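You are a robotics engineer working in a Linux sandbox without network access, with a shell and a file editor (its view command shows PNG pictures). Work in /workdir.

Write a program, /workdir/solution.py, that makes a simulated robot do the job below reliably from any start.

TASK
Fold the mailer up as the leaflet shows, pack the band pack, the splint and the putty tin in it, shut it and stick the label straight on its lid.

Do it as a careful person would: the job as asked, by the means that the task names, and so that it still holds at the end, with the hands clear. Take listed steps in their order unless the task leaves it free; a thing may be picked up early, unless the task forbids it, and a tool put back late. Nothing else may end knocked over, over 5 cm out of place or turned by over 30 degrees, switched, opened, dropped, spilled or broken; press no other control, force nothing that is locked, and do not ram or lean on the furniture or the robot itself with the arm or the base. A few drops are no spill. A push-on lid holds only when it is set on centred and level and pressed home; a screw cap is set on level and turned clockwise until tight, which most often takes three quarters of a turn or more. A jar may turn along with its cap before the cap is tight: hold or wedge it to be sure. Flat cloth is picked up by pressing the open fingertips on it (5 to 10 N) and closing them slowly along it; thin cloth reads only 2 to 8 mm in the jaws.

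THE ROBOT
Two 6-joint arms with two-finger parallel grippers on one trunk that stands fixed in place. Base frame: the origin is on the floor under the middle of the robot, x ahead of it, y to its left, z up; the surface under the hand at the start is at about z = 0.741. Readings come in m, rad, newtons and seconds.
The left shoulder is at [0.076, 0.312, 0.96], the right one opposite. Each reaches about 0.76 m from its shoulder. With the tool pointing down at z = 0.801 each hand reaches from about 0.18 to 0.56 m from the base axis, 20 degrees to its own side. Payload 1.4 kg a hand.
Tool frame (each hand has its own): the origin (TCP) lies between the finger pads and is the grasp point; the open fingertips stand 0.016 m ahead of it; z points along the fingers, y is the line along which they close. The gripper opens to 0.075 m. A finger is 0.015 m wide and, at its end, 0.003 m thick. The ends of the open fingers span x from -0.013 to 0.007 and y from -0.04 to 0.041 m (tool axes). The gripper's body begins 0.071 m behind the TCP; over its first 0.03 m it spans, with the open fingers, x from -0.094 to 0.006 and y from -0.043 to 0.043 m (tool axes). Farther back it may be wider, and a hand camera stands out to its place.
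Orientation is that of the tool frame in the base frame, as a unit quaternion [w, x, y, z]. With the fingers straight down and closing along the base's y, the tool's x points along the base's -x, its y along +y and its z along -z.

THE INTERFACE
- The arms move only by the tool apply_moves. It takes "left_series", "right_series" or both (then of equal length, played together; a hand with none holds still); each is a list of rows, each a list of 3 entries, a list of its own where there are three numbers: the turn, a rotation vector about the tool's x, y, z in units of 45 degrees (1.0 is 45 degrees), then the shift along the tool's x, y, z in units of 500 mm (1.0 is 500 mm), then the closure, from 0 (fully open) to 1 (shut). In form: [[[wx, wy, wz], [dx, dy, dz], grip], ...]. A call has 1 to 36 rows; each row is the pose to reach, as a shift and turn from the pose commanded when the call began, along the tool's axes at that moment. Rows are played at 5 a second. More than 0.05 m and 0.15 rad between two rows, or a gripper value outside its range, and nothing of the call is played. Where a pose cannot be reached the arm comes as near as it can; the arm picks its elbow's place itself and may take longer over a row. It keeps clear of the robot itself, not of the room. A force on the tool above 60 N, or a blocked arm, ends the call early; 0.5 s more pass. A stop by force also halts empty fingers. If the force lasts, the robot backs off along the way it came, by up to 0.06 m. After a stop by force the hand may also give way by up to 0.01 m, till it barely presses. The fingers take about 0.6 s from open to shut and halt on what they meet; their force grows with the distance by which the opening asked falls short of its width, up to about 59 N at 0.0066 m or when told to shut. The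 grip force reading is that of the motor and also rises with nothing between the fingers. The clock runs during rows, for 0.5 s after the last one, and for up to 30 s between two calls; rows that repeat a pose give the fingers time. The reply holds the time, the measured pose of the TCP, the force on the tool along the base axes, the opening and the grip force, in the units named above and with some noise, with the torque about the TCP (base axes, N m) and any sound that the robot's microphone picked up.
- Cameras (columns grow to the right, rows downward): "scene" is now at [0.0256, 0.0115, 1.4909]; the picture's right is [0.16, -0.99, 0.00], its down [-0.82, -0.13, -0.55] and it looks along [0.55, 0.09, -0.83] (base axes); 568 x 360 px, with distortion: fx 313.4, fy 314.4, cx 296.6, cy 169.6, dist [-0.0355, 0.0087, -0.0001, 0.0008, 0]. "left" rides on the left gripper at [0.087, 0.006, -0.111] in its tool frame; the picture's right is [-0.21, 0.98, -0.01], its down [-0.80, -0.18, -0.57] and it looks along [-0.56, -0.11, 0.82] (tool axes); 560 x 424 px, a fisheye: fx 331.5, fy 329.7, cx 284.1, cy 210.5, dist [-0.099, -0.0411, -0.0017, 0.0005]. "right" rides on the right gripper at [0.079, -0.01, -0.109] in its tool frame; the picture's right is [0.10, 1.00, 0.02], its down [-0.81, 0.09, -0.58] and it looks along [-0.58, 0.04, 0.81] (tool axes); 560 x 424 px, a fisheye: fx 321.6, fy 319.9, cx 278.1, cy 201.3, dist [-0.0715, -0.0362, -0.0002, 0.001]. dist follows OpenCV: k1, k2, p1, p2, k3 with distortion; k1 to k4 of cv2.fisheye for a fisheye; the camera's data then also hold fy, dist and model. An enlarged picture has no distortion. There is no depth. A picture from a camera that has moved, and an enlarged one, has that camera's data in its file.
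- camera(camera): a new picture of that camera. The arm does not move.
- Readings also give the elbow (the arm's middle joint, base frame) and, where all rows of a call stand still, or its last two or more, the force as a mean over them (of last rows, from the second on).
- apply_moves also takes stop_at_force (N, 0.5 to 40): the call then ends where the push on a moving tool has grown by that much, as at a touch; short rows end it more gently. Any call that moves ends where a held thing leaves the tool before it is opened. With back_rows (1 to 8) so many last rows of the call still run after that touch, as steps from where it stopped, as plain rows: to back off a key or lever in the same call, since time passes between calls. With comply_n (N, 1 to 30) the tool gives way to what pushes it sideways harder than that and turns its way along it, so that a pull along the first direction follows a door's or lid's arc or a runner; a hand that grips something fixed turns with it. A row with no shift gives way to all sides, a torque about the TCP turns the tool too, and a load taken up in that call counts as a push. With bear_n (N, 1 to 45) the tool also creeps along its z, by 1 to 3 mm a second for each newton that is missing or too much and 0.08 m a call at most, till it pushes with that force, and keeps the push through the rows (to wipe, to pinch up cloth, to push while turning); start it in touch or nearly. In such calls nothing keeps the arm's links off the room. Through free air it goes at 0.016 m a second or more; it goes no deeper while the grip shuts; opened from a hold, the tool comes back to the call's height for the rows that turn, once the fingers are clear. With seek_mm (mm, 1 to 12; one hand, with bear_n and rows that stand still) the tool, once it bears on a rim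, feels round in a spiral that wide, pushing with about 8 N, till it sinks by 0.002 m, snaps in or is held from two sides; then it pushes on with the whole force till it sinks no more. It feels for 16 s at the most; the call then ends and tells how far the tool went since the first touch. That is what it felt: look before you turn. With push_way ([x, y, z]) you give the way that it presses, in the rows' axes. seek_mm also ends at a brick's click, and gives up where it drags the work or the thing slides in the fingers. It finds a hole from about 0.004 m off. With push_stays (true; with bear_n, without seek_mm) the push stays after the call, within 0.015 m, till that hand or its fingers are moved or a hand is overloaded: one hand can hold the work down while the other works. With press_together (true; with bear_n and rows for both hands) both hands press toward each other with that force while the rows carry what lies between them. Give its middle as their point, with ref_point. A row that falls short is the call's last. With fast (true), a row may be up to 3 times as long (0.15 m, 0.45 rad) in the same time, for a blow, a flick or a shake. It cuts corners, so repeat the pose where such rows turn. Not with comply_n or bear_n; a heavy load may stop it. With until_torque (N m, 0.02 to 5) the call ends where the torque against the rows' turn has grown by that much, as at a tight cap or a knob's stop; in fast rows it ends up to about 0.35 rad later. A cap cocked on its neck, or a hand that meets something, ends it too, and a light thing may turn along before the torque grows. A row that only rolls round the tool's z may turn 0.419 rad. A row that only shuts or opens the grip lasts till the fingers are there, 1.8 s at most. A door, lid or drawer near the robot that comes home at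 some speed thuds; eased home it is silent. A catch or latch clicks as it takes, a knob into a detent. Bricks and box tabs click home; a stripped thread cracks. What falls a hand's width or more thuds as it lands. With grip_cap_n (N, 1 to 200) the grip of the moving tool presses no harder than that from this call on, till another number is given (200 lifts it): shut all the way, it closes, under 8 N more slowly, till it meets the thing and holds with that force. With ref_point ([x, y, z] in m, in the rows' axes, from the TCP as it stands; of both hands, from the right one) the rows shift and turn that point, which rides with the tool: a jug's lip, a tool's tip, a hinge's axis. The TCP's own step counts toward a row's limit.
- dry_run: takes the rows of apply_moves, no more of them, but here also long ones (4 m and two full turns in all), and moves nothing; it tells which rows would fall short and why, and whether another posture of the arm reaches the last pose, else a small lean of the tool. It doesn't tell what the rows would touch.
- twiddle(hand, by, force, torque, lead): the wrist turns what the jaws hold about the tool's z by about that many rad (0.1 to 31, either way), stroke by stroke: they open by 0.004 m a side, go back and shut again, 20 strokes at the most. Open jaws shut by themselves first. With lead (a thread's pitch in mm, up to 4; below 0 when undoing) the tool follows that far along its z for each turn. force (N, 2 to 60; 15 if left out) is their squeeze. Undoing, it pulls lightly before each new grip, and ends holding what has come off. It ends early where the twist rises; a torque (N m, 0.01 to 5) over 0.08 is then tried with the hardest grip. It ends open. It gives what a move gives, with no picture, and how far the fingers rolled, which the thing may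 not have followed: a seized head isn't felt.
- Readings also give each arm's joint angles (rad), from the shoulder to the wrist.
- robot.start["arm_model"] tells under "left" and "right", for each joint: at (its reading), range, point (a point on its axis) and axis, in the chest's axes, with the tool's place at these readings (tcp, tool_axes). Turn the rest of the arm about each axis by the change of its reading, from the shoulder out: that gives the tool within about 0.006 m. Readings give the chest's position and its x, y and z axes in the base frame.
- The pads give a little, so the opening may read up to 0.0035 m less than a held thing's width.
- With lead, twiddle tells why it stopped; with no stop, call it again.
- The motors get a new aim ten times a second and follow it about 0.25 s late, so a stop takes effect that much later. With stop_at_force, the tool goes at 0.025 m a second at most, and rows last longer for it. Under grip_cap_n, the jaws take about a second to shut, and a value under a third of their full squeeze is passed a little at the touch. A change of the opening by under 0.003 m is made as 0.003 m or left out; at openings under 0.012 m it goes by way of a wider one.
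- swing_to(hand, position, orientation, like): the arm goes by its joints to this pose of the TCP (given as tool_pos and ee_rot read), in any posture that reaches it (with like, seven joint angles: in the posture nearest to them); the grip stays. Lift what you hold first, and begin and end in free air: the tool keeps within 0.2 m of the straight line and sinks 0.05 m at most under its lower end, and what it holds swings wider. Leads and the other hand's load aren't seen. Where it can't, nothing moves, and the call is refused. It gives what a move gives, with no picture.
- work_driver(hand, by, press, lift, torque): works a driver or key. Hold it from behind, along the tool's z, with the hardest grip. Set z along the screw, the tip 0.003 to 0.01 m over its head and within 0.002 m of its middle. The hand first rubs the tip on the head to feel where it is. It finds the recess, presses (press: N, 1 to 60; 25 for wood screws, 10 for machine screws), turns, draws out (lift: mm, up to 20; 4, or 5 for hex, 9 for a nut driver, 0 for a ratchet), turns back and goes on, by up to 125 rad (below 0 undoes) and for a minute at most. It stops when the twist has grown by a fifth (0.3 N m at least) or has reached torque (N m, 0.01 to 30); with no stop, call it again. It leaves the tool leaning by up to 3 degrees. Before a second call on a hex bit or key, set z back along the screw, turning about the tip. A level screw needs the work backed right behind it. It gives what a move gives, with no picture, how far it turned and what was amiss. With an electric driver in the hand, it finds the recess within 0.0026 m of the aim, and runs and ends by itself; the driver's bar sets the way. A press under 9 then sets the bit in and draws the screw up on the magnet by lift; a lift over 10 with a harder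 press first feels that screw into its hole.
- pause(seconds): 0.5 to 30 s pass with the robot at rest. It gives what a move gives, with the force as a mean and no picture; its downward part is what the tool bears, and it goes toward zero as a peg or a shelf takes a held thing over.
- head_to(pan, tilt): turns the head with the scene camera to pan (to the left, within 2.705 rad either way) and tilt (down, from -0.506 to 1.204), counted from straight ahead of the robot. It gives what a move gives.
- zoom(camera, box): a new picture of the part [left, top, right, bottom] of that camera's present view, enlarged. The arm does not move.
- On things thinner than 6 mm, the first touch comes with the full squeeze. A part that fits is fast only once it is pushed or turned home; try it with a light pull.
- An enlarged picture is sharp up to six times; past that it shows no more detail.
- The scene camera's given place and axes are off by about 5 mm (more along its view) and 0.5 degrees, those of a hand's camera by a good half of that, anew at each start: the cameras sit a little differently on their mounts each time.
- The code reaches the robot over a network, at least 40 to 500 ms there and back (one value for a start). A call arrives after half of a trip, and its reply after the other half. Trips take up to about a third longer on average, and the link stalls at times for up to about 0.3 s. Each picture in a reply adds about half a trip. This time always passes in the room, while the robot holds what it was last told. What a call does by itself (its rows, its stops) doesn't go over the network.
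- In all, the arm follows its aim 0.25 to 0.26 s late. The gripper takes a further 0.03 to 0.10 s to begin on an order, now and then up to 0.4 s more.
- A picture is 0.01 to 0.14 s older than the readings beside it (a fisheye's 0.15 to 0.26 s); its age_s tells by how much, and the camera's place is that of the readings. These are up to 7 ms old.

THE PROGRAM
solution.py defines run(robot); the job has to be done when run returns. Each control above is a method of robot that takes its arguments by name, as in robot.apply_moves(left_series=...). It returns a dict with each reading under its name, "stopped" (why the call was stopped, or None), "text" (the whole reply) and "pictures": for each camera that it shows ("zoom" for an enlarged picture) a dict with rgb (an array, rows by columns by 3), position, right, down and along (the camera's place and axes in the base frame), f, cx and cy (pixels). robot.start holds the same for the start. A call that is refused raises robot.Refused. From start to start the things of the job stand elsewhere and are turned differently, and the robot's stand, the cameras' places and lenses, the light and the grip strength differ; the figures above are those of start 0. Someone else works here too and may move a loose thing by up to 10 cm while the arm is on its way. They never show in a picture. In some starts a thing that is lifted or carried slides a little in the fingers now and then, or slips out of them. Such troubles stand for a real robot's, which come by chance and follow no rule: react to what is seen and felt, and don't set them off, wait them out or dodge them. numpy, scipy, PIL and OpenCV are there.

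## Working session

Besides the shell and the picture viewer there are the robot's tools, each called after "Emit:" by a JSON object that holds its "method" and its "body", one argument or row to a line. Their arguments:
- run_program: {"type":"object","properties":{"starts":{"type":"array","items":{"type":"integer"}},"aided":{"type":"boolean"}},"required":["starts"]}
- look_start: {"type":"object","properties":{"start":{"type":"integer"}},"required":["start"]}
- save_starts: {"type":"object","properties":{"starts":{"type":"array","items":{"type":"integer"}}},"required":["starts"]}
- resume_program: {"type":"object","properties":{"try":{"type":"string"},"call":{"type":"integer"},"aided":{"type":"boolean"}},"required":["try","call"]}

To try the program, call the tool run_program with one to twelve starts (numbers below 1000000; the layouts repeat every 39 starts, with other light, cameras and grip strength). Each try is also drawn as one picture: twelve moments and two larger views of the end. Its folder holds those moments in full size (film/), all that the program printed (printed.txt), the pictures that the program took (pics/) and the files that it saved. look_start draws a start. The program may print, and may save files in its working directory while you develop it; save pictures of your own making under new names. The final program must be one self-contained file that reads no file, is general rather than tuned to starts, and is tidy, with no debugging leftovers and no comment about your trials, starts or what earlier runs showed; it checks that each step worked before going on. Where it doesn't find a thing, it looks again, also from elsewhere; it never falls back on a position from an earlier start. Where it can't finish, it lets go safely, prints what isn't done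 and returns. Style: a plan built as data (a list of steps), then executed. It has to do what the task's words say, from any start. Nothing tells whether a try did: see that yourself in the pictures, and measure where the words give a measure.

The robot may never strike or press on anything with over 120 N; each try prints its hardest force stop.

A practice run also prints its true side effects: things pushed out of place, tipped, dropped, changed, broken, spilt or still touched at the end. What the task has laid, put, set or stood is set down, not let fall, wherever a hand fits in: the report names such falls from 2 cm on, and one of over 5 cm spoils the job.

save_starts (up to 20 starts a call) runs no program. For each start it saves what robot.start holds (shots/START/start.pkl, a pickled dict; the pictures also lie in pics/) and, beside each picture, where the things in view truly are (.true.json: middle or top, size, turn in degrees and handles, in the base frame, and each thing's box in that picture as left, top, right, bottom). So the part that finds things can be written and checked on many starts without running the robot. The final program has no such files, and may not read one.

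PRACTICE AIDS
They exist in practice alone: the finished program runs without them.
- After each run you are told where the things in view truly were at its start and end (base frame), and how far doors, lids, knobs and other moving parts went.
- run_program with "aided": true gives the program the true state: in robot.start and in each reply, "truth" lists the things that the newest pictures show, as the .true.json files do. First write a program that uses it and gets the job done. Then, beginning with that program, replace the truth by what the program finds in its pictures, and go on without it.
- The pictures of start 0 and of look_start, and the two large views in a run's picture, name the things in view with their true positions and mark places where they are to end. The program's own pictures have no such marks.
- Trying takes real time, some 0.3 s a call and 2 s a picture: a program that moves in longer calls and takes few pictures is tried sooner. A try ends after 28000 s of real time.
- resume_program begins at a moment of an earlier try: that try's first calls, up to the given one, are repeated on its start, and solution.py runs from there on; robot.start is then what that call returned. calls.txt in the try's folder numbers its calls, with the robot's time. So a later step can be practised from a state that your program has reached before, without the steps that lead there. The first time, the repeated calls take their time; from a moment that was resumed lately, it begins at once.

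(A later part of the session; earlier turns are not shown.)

```bash
cd /workdir && cat exp/dev.py; for r in 154_start324 166_start334; do tail -3 runs/$r/printed.txt; tail -3 runs/$r/log.txt | cut -c1-200; done
python3 - <<'E'
import sys;sys.path.insert(0,'/workdir/tools')
from ed import *
sub('pack.py','''    for closure, cap in ((closure_for(item.size[1] / MM + 8), 3), (1, 3), (1, 5)):  # a gentle touch, then a light grip
        rig.grip(hand, closure, grip_cap_n=cap)
''','''    rig.grip(hand, 1, grip_cap_n=5)
''')
sub('look.py','''    teal, red, outline = tealness(view.rgb), view.rgb[..., 0], apply(mailer, BLANK_OUTLINE)
    table = greenness(view.rgb) < -0.1 * red - 3
    if table.mean() < 0.02:
        return None
''','''    teal, green, red = tealness(view.rgb), greenness(view.rgb), view.rgb[..., 0]
    outline, table = apply(mailer, BLANK_OUTLINE), green <= np.maximum(-0.1 * red - 3, np.percentile(green, 3))
''','fit_camera(view, greenness(view.rgb) + hidden,','fit_camera(view, green + hidden,')
E
sh b.sh clean; python3 - <<'E'
exec(open('/workdir/tmp/lv.py').read())
run='176_start2006';b=surveyed(run)
for n in (19,23,26,30,33,37,41,44,48,51):
    v=load(run,n);g=v.pose.copy();p=camera_over_blank(v,b.mailer)
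    print(n,None if p is None else ((inverse(g)@p)[:3,3]*1000,rotvec((inverse(g)@p)[:3,:3])/DEG*10))
E
```

```text
# ---- development helpers
import time,pickle,traceback,base64,zlib
np.set_printoptions(formatter={'float':lambda v:'%.0f'%v},linewidth=200)
_LOG=open('log.txt','w')
NOW=[0,0];FELL=[];UNTIL=[]
def log(*a):
    _LOG.write(' '.join(map(str,a))+'\n');_LOG.flush()
def print(*a): log('PRINT',*a)
TRUE_NAMES={'front wall':'front','back wall':'back','lid':'lid','tuck flap':'tuck'};SHORT={'front':'F','back':'B','lid':'lid','tuck':'tuck'}
for _s in HANDS:
    for _n,_m,_k in (('front ear','front ear','fe'),('back ear','back ear','be'),('outer wall','outer','o'),('wall top','top','t'),('inner wall','inner','i'),('lid wing','wing','w')):
        TRUE_NAMES[f'{_s} {_n}']=f'{_s} {_m}';SHORT[f'{_s} {_m}']=_s[0].upper()+_k
TRUTH={};TRUE_ANGLES={};FRESH=set()
def take_truth(r):
    if r.get('truth'): FRESH.clear()
    for t in r.get('truth') or []:
        TRUTH[t['name']]=t
        if 'now' in t and t['name'][7:] in TRUE_NAMES: TRUE_ANGLES[TRUE_NAMES[t['name'][7:]]]=t['now'];FRESH.add(TRUE_NAMES[t['name'][7:]])
KNOWN=('stops so far','time_s','chest','head pan','left joints','right joints')+tuple(h+'_'+k for h in HANDS for k in ('tool','ee','contact','moment','opening','grip','joint','elbow','mean'))
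def callers(n=7): return '>'.join(f.name for f in traceback.extract_stack()[-n-2:-2] if f.name[0] not in '_<' and f.name not in('play','move','note','execute','perform'))
def wrapped(owner,name):
    def deco(f):
        space=globals() if owner is None else None
        old=space[name] if space else getattr(owner,name)
        def _new(*a,**k): return f(old,*a,**k)
        space.__setitem__(name,_new) if space else setattr(owner,name,_new)
    return deco
@wrapped(Eyes,'corrected')
def _(old,self,r,camera):
    _moved(r);return old(self,r,camera)
def _moved(r):
    before=dict(TRUTH);take_truth(r);NOW[1]+=1
    if any(TRUTH[n]['centre'][2]<.6 for n in ('mailer',*ITEMS) if n in TRUTH) and not FELL: FELL.append(1);raise RuntimeError('fell')
    for n in ('mailer','label',*ITEMS):
        c,d=before.get(n),TRUTH.get(n)
        if c and not VERB[0] and (math.dist(c['centre'],d['centre'])>.004 or abs(c['yaw']-d['yaw'])>2) and not (n!='mailer' and re.search('carry|label',callers(14))) and not (n=='mailer' and re.search('slide|drag',callers(14))):
            log('   MOVED',n,f"[{NOW[0]:.0f}s]",np.subtract(d['centre'],c['centre'])*1000,'%.0f'%(d['yaw']-c['yaw']),callers())
@wrapped(Rig,'note')
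def _(old,self,r):
    NOW[0]=r['time_s'];_moved(r)
    e=' ; '.join(l for l in r['text'].replace(r['stopped'] or '@','').split('\n') if l and not l.startswith(KNOWN))
    if e or r['stopped']: log('   >>',f"[{r['time_s']:.0f}s]",r['stopped'] or '',e[:200],callers())
    return old(self,r)
Bench.tip=lambda self,hand:apply(inverse(self.mailer)@self.arms[hand].at,TIP)/MM
def true_mailer():
    m=TRUTH['mailer'];return level(*m['centre'][:2],(m['centre'][2]+sum(m['foot_top_z']))/3-0.0015,m['yaw']*DEG)
def pstr(T): return f"{T[:3,3]*1000} {yaw_of(T)/DEG:.0f}"
def estr(T,t,period=360): return f"err{(T[:2,3]-t['centre'][:2])*1000} {wrap(yaw_of(T)/DEG-t['yaw'],period):.1f}" if t else ''
def astr(b):
    s=''
    for n,k in SHORT.items():
        a,t=b.angles[n],TRUE_ANGLES.get(n,0)
        if 'top' in n: continue
        if 'inner' in n: h=n.split()[0];a,t=rolled(b.angles,h),t+TRUE_ANGLES.get(h+' top',0)
        if n in b.locked_creases() and (n not in FRESH or abs(a-t)<4): continue
        if abs(a)>2.5 or n in FRESH and abs(t)>4: s+=f" {k}={a:.0f}"+(f"(!{t:.0f})" if n in FRESH and abs(a-t)>4 else '')
    return s
@wrapped(MailerFit,'track')
def _(old,*a):
    r=old(*a);COVER.append(r[2]);return r
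COVER=[]
@wrapped(None,'find_mailer')
def _(old,b):
    COVER.clear();t=time.process_time()
    try: old(b)
    finally: log(f"  SEEN [{NOW[0]:.0f}s] {pstr(b.mailer)} {estr(b.mailer,TRUTH.get('mailer'))} c{np.array(COVER)*100} {time.process_time()-t:.0f}s |"+astr(b))
@wrapped(None,'find_blank')
def _(old,b):
    old(b);log(f"  BLANK {pstr(b.mailer)} {estr(b.mailer,TRUTH.get('mailer'))} dz{(b.mailer[2,3]-true_mailer()[2,3])*1e3 if TRUTH else 0:.1f} edge {b.edge[0]:.3f} {b.edge[1]:.2f}")
@wrapped(None,'find_item')
def _(old,b,n):
    was=b.items.get(n)
    try: old(b,n)
    except Trouble: log('  ITEM',n,'NOT FOUND');raise
    i,t=b.items[n],TRUTH.get(n)
    if not was or gap(was.place,i.place)[0]>.003 or 'pack' in callers(2): log(f"  ITEM {n} {pstr(i.place)} {estr(i.place,t,180)} size{i.size*1e3}",*((np.array(t['size'])*1e3,'tilt',t['tilt']) if t else ()),'in',pstr(inverse(b.mailer)@i.place))
@wrapped(None,'find_label')
def _(old,b):
    old(b);t=TRUTH.get('label');log(f"  LABEL {pstr(b.label)} {estr(b.label,t)}",'dz%.1f'%((b.label[2,3]-t['centre'][2])*1e3) if t else '')
def snapshot(b):
    d={k:v for k,v in vars(b).items() if k not in('rig','arms','eyes','random','items')};d['items']={n:vars(i) for n,i in b.items.items()}
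    return dict(bench=d,arms={h:(a.errors,a.mount) for h,a in b.arms.items()},correction=b.eyes.correction,call=NOW[1])
SNAPS=[]
@wrapped(None,'perform')
def _(old,b,step,attempt):
    SNAPS.append(pickle.loads(pickle.dumps(snapshot(b))));pickle.dump(SNAPS,open('snaps.pkl','wb'))
    log(f"STEP [{NOW[0]:.0f}s #{NOW[1]}] {step.what} ({attempt}) cpu {time.process_time():.0f}");old(b,step,attempt)
@wrapped(Trouble,'__init__')
def _(old,self,*a):
    old(self,*a);self.where=callers(6)
Trouble.__str__=lambda self:self.args[0]+' @'+self.where
def resumed(robot,blob):
    s=pickle.loads(zlib.decompress(base64.b64decode(blob)));r=robot.pause(seconds=0.5)
    for h in HANDS: r['pictures'].update(robot.camera(camera=h)['pictures'])
    robot.start=r;b=Bench(Rig(robot));vars(b).update(s['bench']);b.items={n:Item(**i) for n,i in b.items.items()};b.eyes.correction=s['correction']
    for h,a in b.arms.items(): a.errors,a.mount=s['arms'][h];b.rig.come_to_rest(h)
    b.eyes.turn(HEAD_POSES[0]);NOW[1]+=s['call']+3;return b
def state(b,tag,*hands):
    s=f"   [{NOW[0]:.0f}s] {tag}: ";Mi=inverse(b.mailer)
    for h in hands:
        a=b.arms[h];s+=f"{h[0]} tip{apply(Mi@a.at,TIP)*1000} z{(Mi@a.at)[:3,2]*9} F{Mi[:3,:3]@a.force} o{a.opening*1000:.0f} "
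    log(s,' '.join(f"{SHORT[n]}={a:.0f}" for n,a in TRUE_ANGLES.items() if n in FRESH and abs(a-b.seen[n])>5))
VERB=[0];SHOT=[]
@wrapped(Bench,'play')
def _(old,self,*sts,**k):
    n=len(sts[0].stops);step=VERB[0] or n
    for i in range(0,n,step):
        ps=[st[i:i+step] for st in sts];old(self,*ps,**k)
        if SHOT and not k: shot(self,*SHOT)
        if VERB[0] or not k and n>5: state(self,f"{i+len(ps[0].stops)}/{n} lag"+''.join(f"{self.mailer[:3,:3].T@self.short_of(p)*1000}" for p in ps),*[p.hand for p in ps],*(self.holds if not VERB[0] or HOLDS else ()))
HOLDS=[]
def shot(b,p=(0,0,30),w=.16): b.eyes.close_up(apply(b.mailer,np.array(p)*MM),w,w*.7)
def why(b,hand,stop):
    r=b.room(hand,stop.angles,stop.without,(PARKED[OTHER[hand]],1.));T=b.mailer@stop.poses;ok=solve_arm(hand,T)[1]>.04
    log('why: reach',ok.sum(),'of',len(ok));T=T[ok]
    if not len(T): return
    g=r.clearance(T,stop.closure,True);F=folded({**b.angles,**stop.angles})
    for k in np.argsort(-g)[:1]:
        parts={n:apply(b.mailer@F[n],PANEL_POINTS[n]) for n in PANELS if n not in stop.without};parts={n:p[p[:,2]>b.mailer[2,3]+.005] for n,p in parts.items()};parts.update({n:p for n,p in b.things.items() if n not in stop.without})
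        far=whole_arm(OTHER[hand],PARKED[OTHER[hand]],1.)
        base=Room(b.arms[hand],r.table,np.zeros((0,3)),far).clearance(T[k:k+1],stop.closure,True)[0]
        gs={n:Room(b.arms[hand],-1,p,far).clearance(T[k:k+1],stop.closure,True)[0] for n,p in parts.items() if len(p)}
        log('  why z',(inverse(b.mailer)@T[k])[:3,2]*9,'x',(inverse(b.mailer)@T[k])[:3,0]*9,'table/trunk %.0f other %.0f'%(base*1e3,r.from_robot(T[k:k+1],stop.closure)[0]*1e3),{n:round(v*1e3) for n,v in gs.items() if v<.006})
WHY=[1]
@wrapped(Bench,'plan')
def _(old,self,hand,*choices):
    try: return old(self,hand,*choices)
    except Trouble as e:
        m=re.search(r'stop (\d+)',str(e))
        if m and WHY[0] and not re.search('dragging|at_ear|carrying|rehearse',callers(12)): why(self,hand,choices[-1][int(m[1])])
        raise
@wrapped(Room,'route')
def _(old,self,start,goal,closure,random):
    try: return old(self,start,goal,closure,random)
    except Trouble:
        E=np.array([start,goal]);log('why route: gaps',self.clearance(E,closure)*1e3,'robot',self.from_robot(E,closure)*1e3,'room',solve_arm(self.hand,E)[1]*100,'at',(E[:,:3,3]*1e3).ravel(),closure);raise
@wrapped(None,'camera_over_blank')
def _(old,view,mailer):
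    NOW[1]+=1;guess=view.pose;c=old(view,mailer);CAL.append('-' if c is None else '%.0f/%.1f'%(gap(guess,c)[0]*1e3,gap(guess,c)[1]/DEG))
    if len(CAL)==10: log('  CAL',*CAL);CAL.clear()
    return c
CAL=[]
for _n in ('drag',):
    @wrapped(None,_n)
    def _(old,b,frames,n=_n):
        old(b,frames);log(f"  {n.upper()} {len(frames)} to {pstr(frames[-1])}, got to {pstr(b.mailer)}")
for _n in ('carry','hook'):
    @wrapped(None,_n)
    def _(old,b,name,*a,n=_n):
        s=pstr(b.items[name].place);old(b,name,*a);log(f"  {n.upper()} {name} {s} to {pstr(b.items[name].place)}")
@wrapped(Bench,'rehearse')
def _(old,b,action,mailer,items=()):
    def act(*a):
        try: action(*a)
        except Trouble as e: log('   not at',pstr(mailer),e.args[0][4:],'hold'*('hold' in e.where),*items);raise
    return old(b,act,mailer,items)
@wrapped(None,'execute')
def _(old,b,plan):
    t=time.time()
    if UNTIL: plan=plan[:[s.what for s in plan].index(UNTIL[0])]
    try: return old(b,plan)
    except Exception: log('CRASH',*['\n  '+l.strip()[:170] for l in traceback.format_exc().split('\n') if l.strip() and l.strip()[0] not in '~^'][-5:]);return []
    finally: SNAPS.append(snapshot(b));pickle.dump(SNAPS,open('snaps.pkl','wb'));log(f"END [{NOW[0]:.0f}s #{NOW[1]}] real {time.time()-t:.0f} cpu {time.process_time():.0f}")

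BADS=[]
@wrapped(MailerFit,'track')
def _(old,self,mailer,guesses,turns):
    r=old(self,mailer,guesses,turns);A=r[1];T={n:TRUE_ANGLES[n] for n in FRESH}
    e=max([abs(A[n]-T[n]) for n in T if not re.search('top|inner',n)]+[abs(rolled(A,h)-rolled(T,h)) for h in HANDS if h+' top' in T and h+' inner' in T]+[0])
    if e>9 or r[2]<.88 or 20<guesses[-1]['lid']: BADS.append(dict(call=NOW[1],pose=self.view.pose,height=self.height,locked=self.locked,mailer=mailer,guesses=guesses,turns=list(turns),truth=T,e=e));pickle.dump(BADS,open('bads.pkl','wb'))
    return r
EYE=[]
def hand_shot(b,hand,tag,**k):
    b.rig.wait();r=b.rig.robot.camera(camera=hand);_moved(r);a=b.arms[hand];p=dict(r['pictures'][hand]);p['rgb']=cv2.imencode('.png',p['rgb'])[1]
    EYE.append(dict(tag=tag,call=NOW[1],pic=p,pose=a.at@a.camera_mount(),tool=a.at,mailer=b.mailer,label=b.label,truth=copy.deepcopy({n:TRUTH.get(n) for n in ('label','mailer',*ITEMS)}),**k));pickle.dump(EYE,open('eye.pkl','wb'))
@wrapped(Bench,'begin')
def _(old,b,st):
    r=old(b,st);c=callers(3)
    if c.endswith('stick_label') and len(st.stops)<12: hand_shot(b,st.hand,'label')
    return r
@wrapped(Bench,'home_in')
def _(old,b,hand,*a):
    old(b,hand,*a)
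    if callers(3).endswith('stick_label') and b.holds: hand_shot(b,hand,'hanging');shot(b,(0,0,90));t=TRUTH.get('label');log('   hanging',*((np.array(t['centre'])*1e3,t['yaw'],t['tilt']) if t else ()))
@wrapped(None,'has_moved')
def _(old,*a):
    NOW[1]+=1;return old(*a)
LABELS=[]
@wrapped(None,'fit_label')
def _(old,*a):
    LABELS.append(old(*a));return LABELS[-1]
@wrapped(None,'is_labelled')
def _(old,b):
    r=old(b);L=LABELS[-1];log('  LABELLED',r,L is not None and pstr(inverse(b.mailer)@L))
    if TRUTH: t,m=TRUTH['label'],TRUTH['mailer'];log('  STUCK',apply(inverse(level(*m['centre'][:2],b.mailer[2,3],m['yaw']*DEG)),np.array(t['centre']))*1e3,'yaw',t['yaw']-m['yaw'],'tilt',t['tilt'],'lid',TRUE_ANGLES['lid'])
    return r
@wrapped(Bench,'play')
def _(old,b,*sts,**k):
    old(b,*sts,**k)
    if callers(3).endswith('shut_lid') and TRUTH:
        T=TRUE_ANGLES;log(f"   LID {sts[0].stops[-1].angles['lid']:.0f}: tip{b.tip('left')} box{b.mailer[:3,:3].T@(np.array(TRUTH['mailer']['centre'])-b.mailer[:3,3])*1e3}",*(SHORT[n]+' %.0f'%T[n]+'?'*(n not in FRESH) for n in ('lid','tuck') if n in T))
@wrapped(Arm,'update')
def _(old,self,r):
    old(self,r);self.force=np.array(r[self.hand+'_contact_force'])
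  STUCK [13 2 54] yaw -3.0 tilt 2 lid 91.1
END [1499s #576] real 2154 cpu 103
PRINT Done.
  STUCK [18 4 62] yaw 1.0 tilt 2 lid 91.1
END [1641s #671] real 2451 cpu 118
PRINT Done.
19 (array([3, 3, -7]), array([14, 5, 1]))
23 (array([-1, 1, -0]), array([-17, 5, -6]))
26 (array([1, 3, 4]), array([-17, 9, 2]))
30 (array([-1, 2, 1]), array([-13, 11, 2]))
33 (array([-4, 1, -2]), array([-3, 19, 3]))
37 (array([-1, 5, -3]), array([3, 18, 5]))
41 (array([4, -2, -1]), array([9, 13, 9]))
44 (array([1, -3, -6]), array([14, -0, 10]))
48 (array([-2, -2, -6]), array([9, -9, 0]))
51 (array([-3, -1, -2]), array([15, -12, -5]))
```

```bash
cd /workdir && head -3 runs/176_start2011/calls.txt; cat > exp/lab1.py <<'E'

def tl(b,tag):
    _moved(b.rig.robot.camera(camera='scene'));t=TRUTH['label']
    log(tag,np.array(t['centre'])*1e3,t['yaw'],t['tilt'],'in tool',apply(inverse(b.arms['right'].at),np.array(t['centre']))*1e3,'open %.1f'%(b.arms['right'].opening*1e3))
def run(robot):
    r=robot.pause(seconds=0.5)
    for h in HANDS: r['pictures'].update(robot.camera(camera=h)['pictures'])
    robot.start=r;b=Bench(Rig(robot))
    for h in HANDS: b.rig.come_to_rest(h)
    execute(b,[PLAN[0],PLAN[2]])
    b.mailer=level(0.41,0.046,b.mailer[2,3],-90*DEG);b.angles.update(SHUT);b.angles.update(front=89,back=90)
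    for h in HANDS: b.angles.update(zip(side_panels(h), (89.6, 80, 99, 89.5, 89.5)))
    for n in ITEMS: b.things.pop(n)
    peeling,laying,pressing=plan_labelling(b)
    log('grasp',(inverse(b.label)@peeling.poses[1])[:3,:3].T.ravel()*100)
    rest=b.begin(peeling);tl(b,'begun');hand_shot(b,'right','a')
    b.play(rest[:1]);b.home_in('right',peeling.poses[1]);tl(b,'round');hand_shot(b,'right','b');log('lag',b.short_of(peeling[:2])*1e3)
    b.rig.grip('right',1);tl(b,'gripped')
    b.play(peeling[3:-2]);tl(b,'pulled')
    b.play(peeling[-2:]);tl(b,'lifted');hand_shot(b,'right','c')
    T=b.pinning([(-70,-20),(-70,0)],laying,press=9,height=66);b.travel('left',T)
    b.play(laying[:1]);tl(b,'over');hand_shot(b,'right','d')
E
sh b.sh lab1
```

```text
1 1.5 s apply_moves
2 3.0 s apply_moves
3 4.3 s head_to
```

Emit:
{"method": "resume_program", "body": {
  "try": "176_start2011",
  "call": 1,
  "aided": true
}}

```text
start 2011: the program ran to its end; ended at 105 s after 76 calls; force stops 0; side effects: kit label is still touched; picture: runs/180_start2011/film.png
truly, at the start (base frame, m): mailer middle [0.448, 0.075, 0.739], turned -108.0 degrees; band pack middle [0.497, -0.253, 0.747], turned -118.0 degrees; mailer inside top [0.452, 0.074, 0.741], turned -108.0 degrees; splint middle [0.61, 0.389, 0.747], turned 114.0 degrees; putty tin middle [0.523, 0.386, 0.747], turned -65.0 degrees; label middle [0.647, -0.159, 0.813], turned -113.0 degrees; mailer left front ear middle [0.399, 0.224, 0.739], turned to -0.0 degrees (shut 90.0, open 0.0); mailer right inner wall middle [0.387, -0.119, 0.739], turned to 0.0 degrees (shut 90.0, open 0.0); mailer left inner wall middle [0.51, 0.27, 0.739], turned to 0.0 degrees (shut 90.0, open 0.0); mailer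 left wall top middle [0.499, 0.237, 0.739], turned to 0.0 degrees (shut 90.0, open 0.0); mailer right wall top middle [0.397, -0.087, 0.739], turned to 0.0 degrees (shut 90.0, open 0.0)
truly, at the end (base frame, m): mailer middle [0.448, 0.075, 0.739], turned -108.0 degrees; band pack middle [0.497, -0.253, 0.747], turned -118.0 degrees; mailer inside top [0.452, 0.074, 0.741], turned -108.0 degrees; splint middle [0.61, 0.389, 0.747], turned 114.0 degrees; putty tin middle [0.523, 0.386, 0.747], turned -65.0 degrees; label middle [0.426, 0.03, 0.865], turned -87.0 degrees; mailer front wall middle [0.36, 0.103, 0.739], turned to 0.0 degrees (shut 90.0, open 0.0); mailer left front ear middle [0.399, 0.224, 0.739], turned to -0.0 degrees (shut 90.0, open 0.0); mailer left outer wall middle [0.489, 0.204, 0.739], turned to 0.0 degrees (shut 90.0, open 0.0); mailer right outer wall middle [0.407, -0.054, 0.739], turned to 0.0 degrees (shut 90.0, open 0.0); mailer right front ear middle [0.322, -0.019, 0.739], turned to -0.0 degrees (shut 90.0, open 0.0); mailer right wall top middle [0.397, -0.087, 0.739], turned to 0.0 degrees (shut 90.0, open 0.0); mailer left wall top middle [0.499, 0.237, 0.739], turned to 0.0 degrees (shut 90.0, open 0.0); mailer back wall middle [0.537, 0.047, 0.739], turned to -0.0 degrees (shut 90.0, open 0.0); mailer right inner wall middle [0.387, -0.119, 0.739], turned to 0.0 degrees (shut 90.0, open 0.0); mailer right back ear middle [0.497, -0.074, 0.739], turned to 0.0 degrees (shut 90.0, open 0.0)
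truly, parts that move: mailer left front ear turns from 90 (shut) to 0 (open) degrees: -0 at the start, -0 to -0 on the way, -0 at the end; mailer right inner wall turns from 90 (shut) to 0 (open) degrees: 0 at the start, 0 to 0 on the way, 0 at the end; mailer left inner wall turns from 90 (shut) to 0 (open) degrees: 0 at the start, 0 to 0 on the way, 0 at the end; mailer left wall top turns from 90 (shut) to 0 (open) degrees: 0 at the start, 0 to 0 on the way, 0 at the end; mailer right wall top turns from 90 (shut) to 0 (open) degrees: 0 at the start, 0 to 0 on the way, 0 at the end; mailer left outer wall turns from 90 (shut) to 0 (open) degrees: 0 at the start, 0 to 0 on the way, 0 at the end; mailer front wall turns from 90 (shut) to 0 (open) degrees: 0 at the start, 0 to 0 on the way, 0 at the end; mailer right outer wall turns from 90 (shut) to 0 (open) degrees: 0 at the start, 0 to 0 on the way, 0 at the end
```

```bash
cd /workdir; tail -14 runs/180_start2011/log.txt | cut -c1-200; ls runs/180_start2011/pics/*.png | tail -10 | tr '\n' ' '; python3 - <<'E'
import glob,cv2,numpy as np
F=sorted(glob.glob('/workdir/runs/180_start2011/pics/*.png'))[-10:]
ims=[cv2.resize(cv2.imread(f),(500,340)) for f in (F[0],F[1],F[3],F[6],F[8],F[9])]
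cv2.imwrite('/workdir/tmp/m.png',np.vstack([np.hstack(ims[:3]),np.hstack(ims[3:])]))
E
```

```text
grasp [98 20 -5 0 -22 -97 -21 95 -22]
begun [647 -159 813] -113.0 0 in tool [-37 -10 101] open 29.9
round [647 -159 813] -113.0 0 in tool [-36 -6 58] open 29.9
lag [0 0 1]
gripped [647 -159 816] -113.0 0 in tool [-37 -2 58] open 0.0
   MOVED label [84s] [1 0 5] 0 
pulled [648 -159 821] -113.0 1 in tool [-35 -9 58] open 0.0
   MOVED label [86s] [-6 -1 63] 4 
lifted [641 -160 883] -107.0 38 in tool [-34 21 57] open 0.0
   MOVED label [97s] [-109 96 -8] 9 
   MOVED label [103s] [-102 93 -7] 3 
over [430 29 867] -96.0 40 in tool [-28 13 63] open 0.0
   MOVED label [104s] [-2 1 -1] 3 run>hand_shot>wait
   MOVED label [104s] [-2 0 -2] 7 run>hand_shot
runs/180_start2011/pics/065_scene.png runs/180_start2011/pics/067_right.png runs/180_start2011/pics/073_scene.png runs/180_start2011/pics/075_right.png runs/180_start2011/pics/077_scene.png runs/180_start2011/pics/079_scene.png runs/180_start2011/pics/081_scene.png runs/180_start2011/pics/083_right.png runs/180_start2011/pics/090_scene.png runs/180_start2011/pics/092_right.png 
```

View /workdir/tmp/m.png

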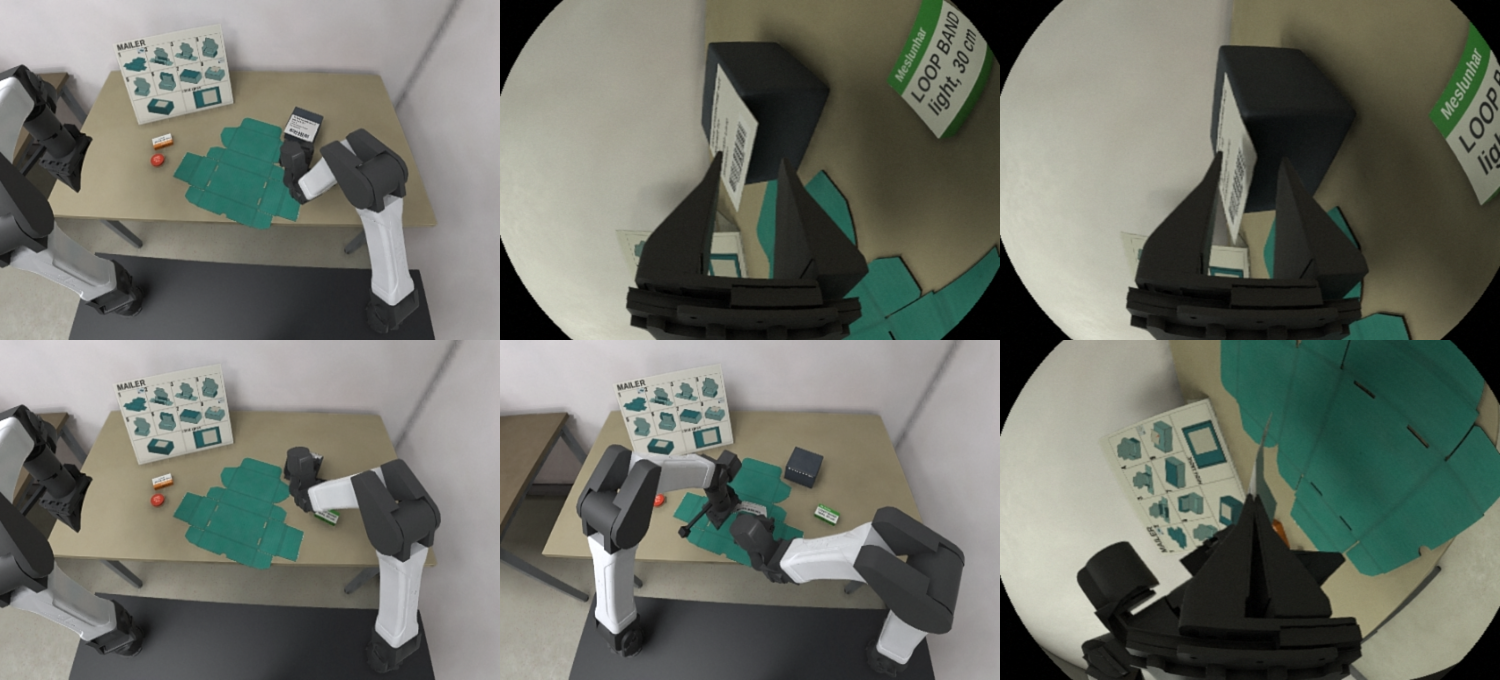

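```bash
cd /workdir && sh b.sh && sh p.sh <<'E'
exec(open('/workdir/tmp/labs.py').read())
np.set_printoptions(formatter={'float':lambda v:'%.0f'%v},linewidth=200)
print(LABEL*1e3)
for st,y in ((22,0.046),(12,0.076),(12,0.02),(14,0.04),(14,0.0),(21,0.04),(15,0.08),(19,0.1)):
    setup(st,y)
    peeling,laying,pressing=plan_labelling(b)
    Mi=inverse(b.mailer)
    R=Mi@laying.poses[0]
    g=np.array([(x,y,0) for x in np.linspace(-51,51,11) for y in np.linspace(-38,38,9)])*MM
    held=inverse(peeling.poses[1])@b.label
    out=[]
    for spots,strokes in (([(-70,-20),(-70,0)],laying),([(-20, 10), (-26, 25), (-26, -10),(-70,-20),(-70,0)],laying[-4:]),([(-70,-20),(-70,0)],pressing)):
        T=b.pinning(spots,strokes,press=9,height=66);L=Mi@T
        P=apply(inverse(T)@laying.poses[:3]@held,g).reshape(-1,3)/MM
        out.append(f"tip{apply(L,TIP)*1e3} z{L[:3,2]*9} x{L[:3,0]*9} gap {from_gripper(*P.T,1)[0].min():.0f}")
    print(st,y,*out,sep=' | ')
    print('     right lay z',R[:3,2]*9,'x',R[:3,0]*9,'press z',(Mi@pressing.poses[0])[:3,2]*9,'x',(Mi@pressing.poses[0])[:3,0]*9)
E
python3 -c "
import cv2
a=cv2.imread('/workdir/runs/180_start2011/pics/090_scene.png');cv2.imwrite('/workdir/tmp/m.png',cv2.resize(a[110:260,190:360],None,fx=4,fy=4,interpolation=cv2.INTER_CUBIC))"
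```

```text
[110 92 0]
22 | 0.046 | tip[-70 -20 68] z[1 1 -9] x[-4 -8 -2] gap -13 | tip[-20 10 68] z[1 1 -9] x[-4 -8 -2] gap -14 | tip[-70 -20 70] z[4 4 -7] x[8 -3 3] gap 30
     right lay z [-2 8 -4] x [8 1 -3] press z [-3 2 -8] x [6 -6 -4]
12 | 0.076 | tip[-70 -20 68] z[1 1 -9] x[-2 -9 -2] gap -8 | tip[-20 10 68] z[1 1 -9] x[-4 -8 -2] gap -14 | tip[-70 -20 69] z[6 3 -6] x[6 -7 2] gap 39
     right lay z [-1 8 -5] x [9 -0 -2] press z [-3 2 -8] x [7 -4 -4]
12 | 0.02 | tip[-70 -20 68] z[1 1 -9] x[-4 -8 -2] gap -13 | tip[-20 10 68] z[1 1 -9] x[-4 -8 -2] gap -14 | tip[-70 -20 68] z[5 2 -7] x[4 -8 1] gap 36
     right lay z [-2 8 -4] x [8 1 -3] press z [-3 2 -8] x [4 -7 -3]
14 | 0.04 | tip[-70 -20 68] z[1 1 -9] x[-2 -9 -2] gap -7 | tip[-20 10 68] z[1 1 -9] x[-4 -8 -2] gap -13 | tip[-70 -20 70] z[4 4 -7] x[8 -3 3] gap 31
     right lay z [-1 8 -5] x [9 -0 -2] press z [-3 2 -8] x [6 -6 -4]
14 | 0.0 | tip[-70 -20 68] z[1 1 -9] x[-2 -9 -2] gap -7 | tip[-20 10 68] z[1 1 -9] x[-4 -8 -2] gap -13 | tip[-70 -20 68] z[5 2 -7] x[4 -8 1] gap 37
     right lay z [-1 8 -5] x [9 -0 -2] press z [-3 2 -8] x [4 -7 -3]
21 | 0.04 | tip[-70 -20 67] z[2 -0 -9] x[-2 -9 -0] gap -3 | tip[-20 10 68] z[1 1 -9] x[-4 -8 -2] gap -14 | tip[-70 -20 70] z[4 4 -7] x[8 -3 3] gap 30
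     right lay z [0 8 -5] x [9 -2 -2] press z [-3 2 -8] x [6 -6 -4]
15 | 0.08 | tip[-70 -20 68] z[3 -2 -8] x[-6 -6 -1] gap -7 | tip[-20 10 69] z[4 -0 -8] x[-4 -8 -2] gap -13 | tip[-70 -20 67] z[3 2 -8] x[4 -8 -0] gap 23
     right lay z [2 7 -5] x [9 -3 -1] press z [-3 2 -8] x [2 -8 -3]
19 | 0.1 | tip[-70 -20 68] z[1 1 -9] x[-4 -8 -2] gap -14 | tip[-20 10 68] z[1 1 -9] x[-4 -8 -2] gap -13 | tip[-70 -20 69] z[3 2 -8] x[0 -9 -2] gap 22
     right lay z [-2 8 -4] x [8 1 -3] press z [-3 2 -8] x [-3 -9 -1]
```

View /workdir/tmp/m.png

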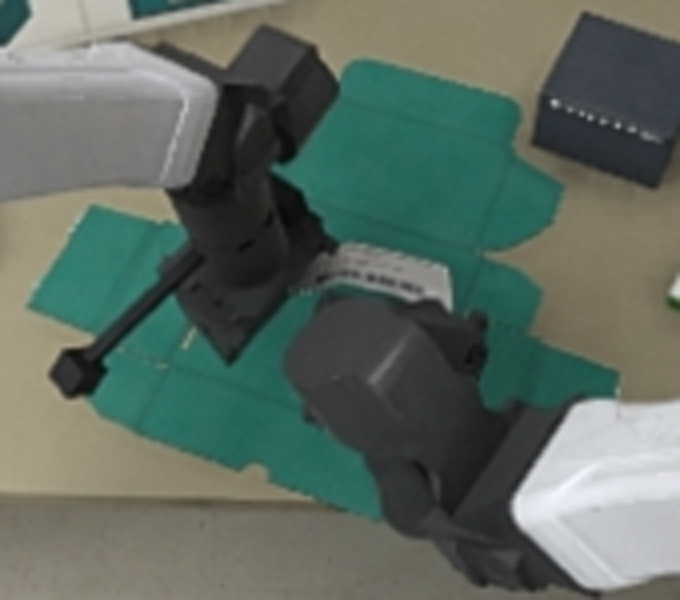

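```bash
cd /workdir && python3 - <<'E'
import sys;sys.path.insert(0,'/workdir/tools')
from ed import *
sub('label.py','''    pin(beside, laying)
    bench.play(laying[:1])
''','''    bench.things["glue"] = box_points(bench.mailer @ LABEL_SEAT, LABEL_ROOM)
    pin(beside, laying)
    del bench.things["glue"]
    bench.play(laying[:1])
''','''  # as the leaflet shows it
''','''  # as the leaflet shows it
LABEL_ROOM = np.array([0.14, 0.16, 0.11])  # what it needs over its seat while it hangs from the fingers
''')
E
sh b.sh && sh p.sh <<'E'
exec(open('/workdir/tmp/labs.py').read())
np.set_printoptions(formatter={'float':lambda v:'%.0f'%v},linewidth=200)
for st,y,yaw in ((22,0.046,0),(12,0.076,0),(12,0.02,10),(14,0.04,-14),(14,0.0,14),(21,0.04,0),(15,0.08,0),(19,0.1,0),(7,0.07,0),(18,0.1,0),(18,0.04,0),(33,0,0),(38,0.12,0),(23,0.1,0),(0,-0.05,0),(20,0.15,0),(1,-0.08,0)):
  try:
    setup(st,y);b.shift(b.mailer@pose(rot(EZ*yaw*DEG)))
    peeling,laying,pressing=plan_labelling(b)
    Mi=inverse(b.mailer)
    g=np.array([(x,y,0) for x in np.linspace(-55,55,11) for y in np.linspace(-46,46,9)])*MM
    held=inverse(peeling.poses[1])@b.label
    out=[];b.things["glue"] = box_points(b.mailer @ LABEL_SEAT, LABEL_ROOM);at=PARKED['left']
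    for spots,strokes,R in (([(-70,-20),(-70,0)],laying,peeling.poses[-1]),([(-20, 10), (-26, 25), (-26, -10),(-70,-20),(-70,0)],laying[-4:],laying.poses[-4])):
        a=b.arms['right'];a.read=a.told=a.sent=a.to_read(R)
        T=b.pinning(spots,strokes,press=9,height=66);L=Mi@T
        q=b.room('left').route(at,pose(None,.02*EZ)@T,1,b.random);at=pose(None,.022*EZ)@T
        P=apply(inverse(T)@np.vstack([blend(peeling.poses[-1],laying.poses[0],np.linspace(0,1,8)),laying.poses[:3]])@held,g).reshape(-1,3)/MM
        out.append(f"tip{apply(L,TIP)*1e3} z{L[:3,2]*9} x{L[:3,0]*9} gap {from_gripper(*P.T,1)[0].min():.0f} n{len(q)}")
        b.things.pop('glue',0)
    print(st,y,*out,sep=' | ')
  except Trouble as e: print(st,y,e)
E
```

```text
22 | 0.046 | tip[-70 -20 69] z[4 -0 -8] x[6 -6 3] gap 21 n2 | tip[-20 10 68] z[1 1 -9] x[-4 -8 -2] gap -13 n2
12 | 0.076 | tip[-70 -20 68] z[1 -1 -9] x[9 0 1] gap 23 n2 | tip[-20 10 68] z[1 1 -9] x[-4 -8 -2] gap -13 n3
12 | 0.02 | tip[-70 -20 67] z[5 -0 -7] x[-0 -9 -0] gap 29 n2 | tip[-20 10 68] z[2 -0 -9] x[-8 -4 -2] gap -14 n3
14 | 0.04 | tip[-70 -20 68] z[1 -1 -9] x[9 0 1] gap 22 n2 | tip[-20 10 68] z[1 1 -9] x[-4 -8 -2] gap -14 n3
14 | 0.0 | tip[-70 -20 67] z[5 -0 -7] x[-0 -9 -0] gap 30 n2 | tip[-20 10 68] z[2 -0 -9] x[-8 -4 -2] gap -14 n3
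21 | 0.04 | tip[-70 -20 69] z[5 2 -7] x[1 -9 -2] gap 30 n2 | tip[-20 10 68] z[1 1 -9] x[-4 -8 -2] gap -13 n3
15 | 0.08 | tip[-70 -20 69] z[2 -3 -8] x[9 0 2] gap 29 n2 | tip[-20 10 69] z[4 -0 -8] x[-4 -8 -2] gap -14 n3
19 | 0.1 | tip[-70 -20 69] z[4 -0 -8] x[6 -6 3] gap 21 n2 | tip[-20 10 68] z[1 1 -9] x[-4 -8 -2] gap -14 n3
7 | 0.07 | tip[-70 -20 69] z[3 2 -8] x[7 -5 2] gap 20 n2 | tip[-20 10 68] z[1 1 -9] x[-4 -8 -2] gap -12 n2
18 | 0.1 | tip[-70 -20 68] z[2 -0 -9] x[9 0 2] gap 24 n2 | tip[-20 10 68] z[1 1 -9] x[-4 -8 -2] gap -11 n2
18 | 0.04 | tip[-70 -20 69] z[3 2 -8] x[7 -5 2] gap 20 n2 | tip[-20 10 68] z[1 1 -9] x[-4 -8 -2] gap -11 n2
33 | 0 | tip[-70 -20 68] z[2 -0 -9] x[9 -2 2] gap 18 n2 | tip[-20 10 68] z[1 1 -9] x[-6 -6 -2] gap -11 n2
38 | 0.12 | tip[-70 -20 69] z[4 -0 -8] x[6 -6 3] gap 21 n2 | tip[-20 10 68] z[1 1 -9] x[-4 -8 -2] gap -13 n3
23 | 0.1 | tip[-70 -20 68] z[1 -1 -9] x[9 0 1] gap 20 n2 | tip[-20 10 68] z[1 1 -9] x[-4 -8 -2] gap -14 n3
0 | -0.05 | tip[-70 -20 69] z[5 2 -7] x[1 -9 -2] gap 30 n2 | tip[-20 10 69] z[4 -0 -8] x[-4 -8 -2] gap -14 n3
20 | 0.15 | tip[-70 -20 69] z[3 -2 -8] x[8 3 3] gap 31 n2 | tip[-20 10 69] z[4 -0 -8] x[-4 -8 -2] gap -13 n3
1 | -0.08 | tip[-70 -20 69] z[5 2 -7] x[1 -9 -2] gap 30 n2 | tip[-20 10 69] z[3 2 -8] x[-4 -7 -3] gap -14 n2
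```

```bash
cd /workdir && python3 - <<'E'
import sys;sys.path.insert(0,'/workdir/tools')
from ed import *
sub('label.py','''def lay_label(bench, laying, pressing):''','''def pin_lid(bench, spots, stroke):
    """Holds the lid down at one of the spots, and leaves the room to their right to the hanging label."""
    room = pose(None, LID_TOP + (spots[0][0] * MM + 0.018 + LABEL_ROOM[0] / 2) * EX)
    bench.things["glue"] = box_points(bench.mailer @ room, LABEL_ROOM)
    try:
        bench.hold(spots, stroke, press=9, height=66)
    finally:
        del bench.things["glue"]


def lay_label(bench, laying, pressing):''','''    pin = partial(bench.hold, press=9, height=66)
    bench.things["glue"] = box_points(bench.mailer @ LABEL_SEAT, LABEL_ROOM)
    pin(beside, laying)
    del bench.things["glue"]
''','''    pin_lid(bench, beside, laying)
''','pin(upon + beside,','pin_lid(bench, upon + beside,','pin(beside, pressing)','pin_lid(bench, beside, pressing)')
E
sh b.sh && sh p.sh <<'E'
exec(open('/workdir/tmp/labs.py').read())
np.set_printoptions(formatter={'float':lambda v:'%.0f'%v},linewidth=200)
for st,y,yaw in ((22,0.046,0),(12,0.076,0),(12,0.02,10),(14,0.04,-14),(14,0.0,14),(21,0.04,0),(15,0.08,0),(19,0.1,0),(7,0.07,0),(18,0.1,0),(18,0.04,0),(33,0,0),(38,0.12,0),(23,0.1,0),(0,-0.05,0),(20,0.15,0),(1,-0.08,0)):
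  try:
    setup(st,y);b.shift(b.mailer@pose(rot(EZ*yaw*DEG)))
    peeling,laying,pressing=plan_labelling(b)
    Mi=inverse(b.mailer)
    out=[];at=PARKED['left']
    for spots,strokes,R in (([(-70,-20),(-70,0)],laying,peeling.poses[-1]),([(-20, 10), (-26, 25), (-26, -10),(-70,-20),(-70,0)],laying[-4:],laying.poses[-4]),([(-70,-20),(-70,0)],pressing,laying.poses[-1])):
        b.things["glue"] = box_points(b.mailer @ pose(None, LID_TOP + (spots[0][0] * MM + 0.018 + LABEL_ROOM[0] / 2) * EX), LABEL_ROOM)
        a=b.arms['right'];a.read=a.told=a.sent=a.to_read(R)
        T=b.pinning(spots,strokes,press=9,height=66);L=Mi@T
        q=b.room('left').route(at,pose(None,.02*EZ)@T,1,b.random);at=pose(None,.022*EZ)@T
        out.append(f"{apply(L,TIP)[:2]*1e3} z{L[:3,2]*9} x{L[:3,0]*9} n{len(q)}")
        b.things.pop('glue',0)
    print(st,y,*out,sep=' | ')
  except Trouble as e: print(st,y,e)
E
```

```text
22 | 0.046 | [-70 -20] z[4 -0 -8] x[6 -6 3] n2 | [-20 10] z[2 -0 -9] x[9 -2 2] n2 | [-70 -20] z[4 4 -7] x[8 -3 3] n3
12 | 0.076 | [-70 -20] z[1 -1 -9] x[9 0 1] n2 | [-20 10] z[2 -0 -9] x[9 -2 2] n2 | [-70 -20] z[6 3 -6] x[6 -7 2] n3
12 | 0.02 | [-70 -20] z[5 -0 -7] x[-0 -9 -0] n2 | [-20 10] z[5 -0 -7] x[-0 -9 -0] n2 | [-70 -20] z[4 -0 -8] x[7 -4 3] n3
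14 | 0.04 | [-70 -20] z[1 -1 -9] x[9 0 1] n2 | [-20 10] z[2 -0 -9] x[9 -2 2] n2 | [-70 -20] z[6 3 -6] x[6 -7 2] n3
14 | 0.0 | [-70 -20] z[5 -0 -7] x[-0 -9 -0] n2 | [-20 10] z[5 -0 -7] x[-0 -9 -0] n2 | [-70 -20] z[4 -0 -8] x[7 -4 3] n3
21 | 0.04 | [-70 -20] z[5 2 -7] x[1 -9 -2] n2 | [-20 10] z[2 -0 -9] x[9 -2 2] n3 | [-70 -20] z[4 4 -7] x[8 -3 3] n3
15 | 0.08 | [-70 -20] z[2 -3 -8] x[9 0 2] n2 | [-20 10] z[4 -0 -8] x[8 -2 4] n2 | [-70 -20] z[3 2 -8] x[7 -5 2] n3
19 | 0.1 | [-70 -20] z[4 -0 -8] x[6 -6 3] n2 | [-20 10] z[2 -0 -9] x[9 -2 2] n2 | [-70 -20] z[3 2 -8] x[7 -5 2] n3
7 | 0.07 | [-70 -20] z[3 2 -8] x[7 -5 2] n2 | [-20 10] z[2 -0 -9] x[9 -2 2] n2 | [-70 -20] z[4 4 -7] x[8 -3 3] n3
18 | 0.1 | [-70 -20] z[2 -0 -9] x[9 0 2] n2 | [-20 10] z[2 -0 -9] x[9 -2 2] n2 | [-70 -20] z[3 2 -8] x[7 -5 2] n3
18 | 0.04 | [-70 -20] z[3 2 -8] x[7 -5 2] n2 | [-20 10] z[2 -0 -9] x[9 -2 2] n2 | [-70 -20] z[4 4 -7] x[8 -3 3] n3
33 | 0 | [-70 -20] z[2 -0 -9] x[9 -2 2] n2 | [-20 10] z[4 -0 -8] x[6 -6 3] n2 | [-70 -20] z[5 2 -7] x[4 -8 1] n3
38 | 0.12 | [-70 -20] z[4 -0 -8] x[6 -6 3] n2 | [-20 10] z[2 -0 -9] x[9 -2 2] n2 | [-70 -20] z[4 -0 -8] x[6 -6 3] n2
23 | 0.1 | [-70 -20] z[1 -1 -9] x[9 0 1] n2 | [-20 10] z[2 -0 -9] x[9 -2 2] n2 | [-70 -20] z[3 2 -8] x[7 -5 2] n3
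0 | -0.05 | [-70 -20] z[5 2 -7] x[1 -9 -2] n2 | [-20 10] z[3 -2 -8] x[6 -6 4] n3 | [-70 -20] z[5 2 -7] x[4 -8 1] n4
20 | 0.15 | [-70 -20] z[3 -2 -8] x[8 3 3] n2 | [-20 10] z[4 -0 -8] x[8 -2 4] n2 | [-70 -20] z[5 -0 -7] x[2 -9 1] n3
1 | -0.08 | [-70 -20] z[5 2 -7] x[1 -9 -2] n2 | [-20 10] z[5 2 -7] x[1 -9 -2] n2 | [-70 -20] z[5 2 -7] x[4 -8 1] n3
```

```bash
cd /workdir && python3 - <<'E'
import sys;sys.path.insert(0,'/workdir/tools')
from ed import *
sub('label.py','''def pin_lid(bench, spots, stroke):
    """Holds the lid down at one of the spots, and leaves the room to their right to the hanging label."""
    room = pose(None, LID_TOP + (spots[0][0] * MM + 0.018 + LABEL_ROOM[0] / 2) * EX)
    bench.things["glue"] = box_points(bench.mailer @ room, LABEL_ROOM)
    try:
        bench.hold(spots, stroke, press=9, height=66)
''','''@contextlib.contextmanager
def room_for_label(bench, left_edge):
    """Keeps the air over the lid free for the hanging label, to the right of an x (mm) of the mailer."""
    middle = LID_TOP + (left_edge * MM + LABEL_ROOM[0] / 2) * EX
    bench.things["glue"] = box_points(bench.mailer @ pose(None, middle), LABEL_ROOM)
    try:
        yield
''','''    pin_lid(bench, beside, laying)
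''','''    pin = partial(bench.hold, press=9, height=66)
    with room_for_label(bench, -52):
        pin(beside, laying)
''','''    pin_lid(bench, upon + beside, laying[-4:])
''','''    with room_for_label(bench, -2):
        pin(upon + beside, laying[-4:])
''','pin_lid(bench, beside, pressing)','pin(beside, pressing)','  # what it needs over its seat while it hangs from the fingers','')
E
sh b.sh; sed -n '/^@contextlib/,/^def is_labelled/p' src/label.py; cp -r src old/src_181; cat f.sh; timeout 200 sh f.sh 22; sh fs.sh 22; tail -22 tmp/f22/log.txt | cut -c1-150
```

```text
@contextlib.contextmanager
def room_for_label(bench, left_edge):
    """Keeps the air over the lid free for the hanging label, to the right of an x (mm) of the mailer."""
    middle = LID_TOP + (left_edge * MM + LABEL_ROOM[0] / 2) * EX
    bench.things["glue"] = box_points(bench.mailer @ pose(None, middle), LABEL_ROOM)
    try:
        yield
    finally:
        del bench.things["glue"]


def lay_label(bench, laying, pressing):
    """The left hand keeps the lid down, and pins the label itself while the right hand comes off its glue."""
    beside, upon = [(-70, -20), (-70, 0)], [(-20, 10), (-26, 25), (-26, -10)]
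    pin = partial(bench.hold, press=9, height=66)
    with room_for_label(bench, -52):
        pin(beside, laying)
    bench.play(laying[:1])
    bench.home_in("right", laying.poses[0])
    bench.play(laying[1:-3])
    with room_for_label(bench, -2):
        pin(upon + beside, laying[-4:])
    bench.rig.wait(1)
    bench.play(laying[-3:-2])
    bench.play(laying[-2:-1])
    twist_free(bench, laying[-1:], lambda lag: np.linalg.norm(lag) < 15 * MM)
    pin(beside, pressing)
    bench.play(bench.begin(pressing))
    bench.step_back()


def is_labelled(bench):
# kinematic stand-in on some layouts, two at a time; logs in tmp/f<start>/log.txt
cd /workdir; cp solution.py tmp/solution_f.py; export S=solution_f; echo "$@" | tr ' ' '\n' | OMP_NUM_THREADS=1 OPENBLAS_NUM_THREADS=1 xargs -P2 -I{} sh -c 'D=/workdir/tmp/f{} timeout 500 python3 tools/fake.py {} > tmp/f{}.out 2>&1'
22: s0 d3 c5 [1126s 78 bend-tuckflap:1 crease-frontwall:4  stick the label on: the label's glue does not let go @stick_label>peel_label>twist_free.|Done.|
STEP [846s #368] bend the lid's wings (0) cpu 65
  SEEN [395 40 738] -90  Lw=48 Rw=48
STEP [877s #379] bend the tuck flap (0) cpu 65
   not at [395 40 738] -90 her hand has reach and room at the tuck flap 
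  DRAG 2 to [422 40 738] -90, got to [422 40 738] -90
  SEEN [422 40 738] -90  Lw=48 Rw=48
why: reach 2 of 12
  why z [8 3 -0] x [3 -8 0] table/trunk 130 other 138 {'lid': -9, 'left wing': -11}
  SEEN [422 40 738] -90  tuck=45 Lw=48 Rw=48
STEP [936s #407] fold the tuck flap (0) cpu 67
  SEEN [422 40 738] -90  tuck=66 Lw=48 Rw=48
STEP [979s #426] fold the left wing (0) cpu 68
  SEEN [422 40 738] -90  tuck=66 Lw=95 Rw=48
STEP [1021s #445] fold the right wing (0) cpu 69
  SEEN [422 40 738] -90  tuck=66 Lw=95 Rw=95
STEP [1061s #464] shut the lid (0) cpu 70
  SEEN [422 40 738] -90  lid=90
STEP [1102s #476] stick the label on (0) cpu 76
PRINT Could not stick the label on: the label's glue does not let go @stick_label>peel_label>twist_free.
STEP [1126s #493] stick the label on (1) cpu 78
END [1126s #493] real 78 cpu 78
PRINT Done.
```

```bash
cd /workdir && cat > exp/tf.py <<'E'

def twist_free(bench,pull,is_free): bench.play(pull)
E
sh b.sh tf; timeout 250 sh f.sh 12 25; for n in 12 25; do tail -7 tmp/f$n/log.txt | cut -c1-170; done; sh b.sh; tail -3 solution.py
```

```text
STEP [963s #411] fold the right wing (0) cpu 67
  SEEN [401 70 734] -86  tuck=66 Lw=95 Rw=95
STEP [1004s #430] shut the lid (0) cpu 68
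  SEEN [401 70 734] -86  lid=90
STEP [1044s #442] stick the label on (0) cpu 75
END [1135s #480] real 84 cpu 81
PRINT Done.
STEP [972s #416] fold the right wing (0) cpu 68
  SEEN [422 70 740] -90  tuck=66 Lw=95 Rw=95
STEP [1012s #435] shut the lid (0) cpu 69
  SEEN [422 70 740] -90  lid=90
STEP [1052s #447] stick the label on (0) cpu 76
END [1146s #485] real 84 cpu 82
PRINT Done.
@wrapped(Arm,'update')
def _(old,self,r):
    old(self,r);self.force=np.array(r[self.hand+'_contact_force'])
```

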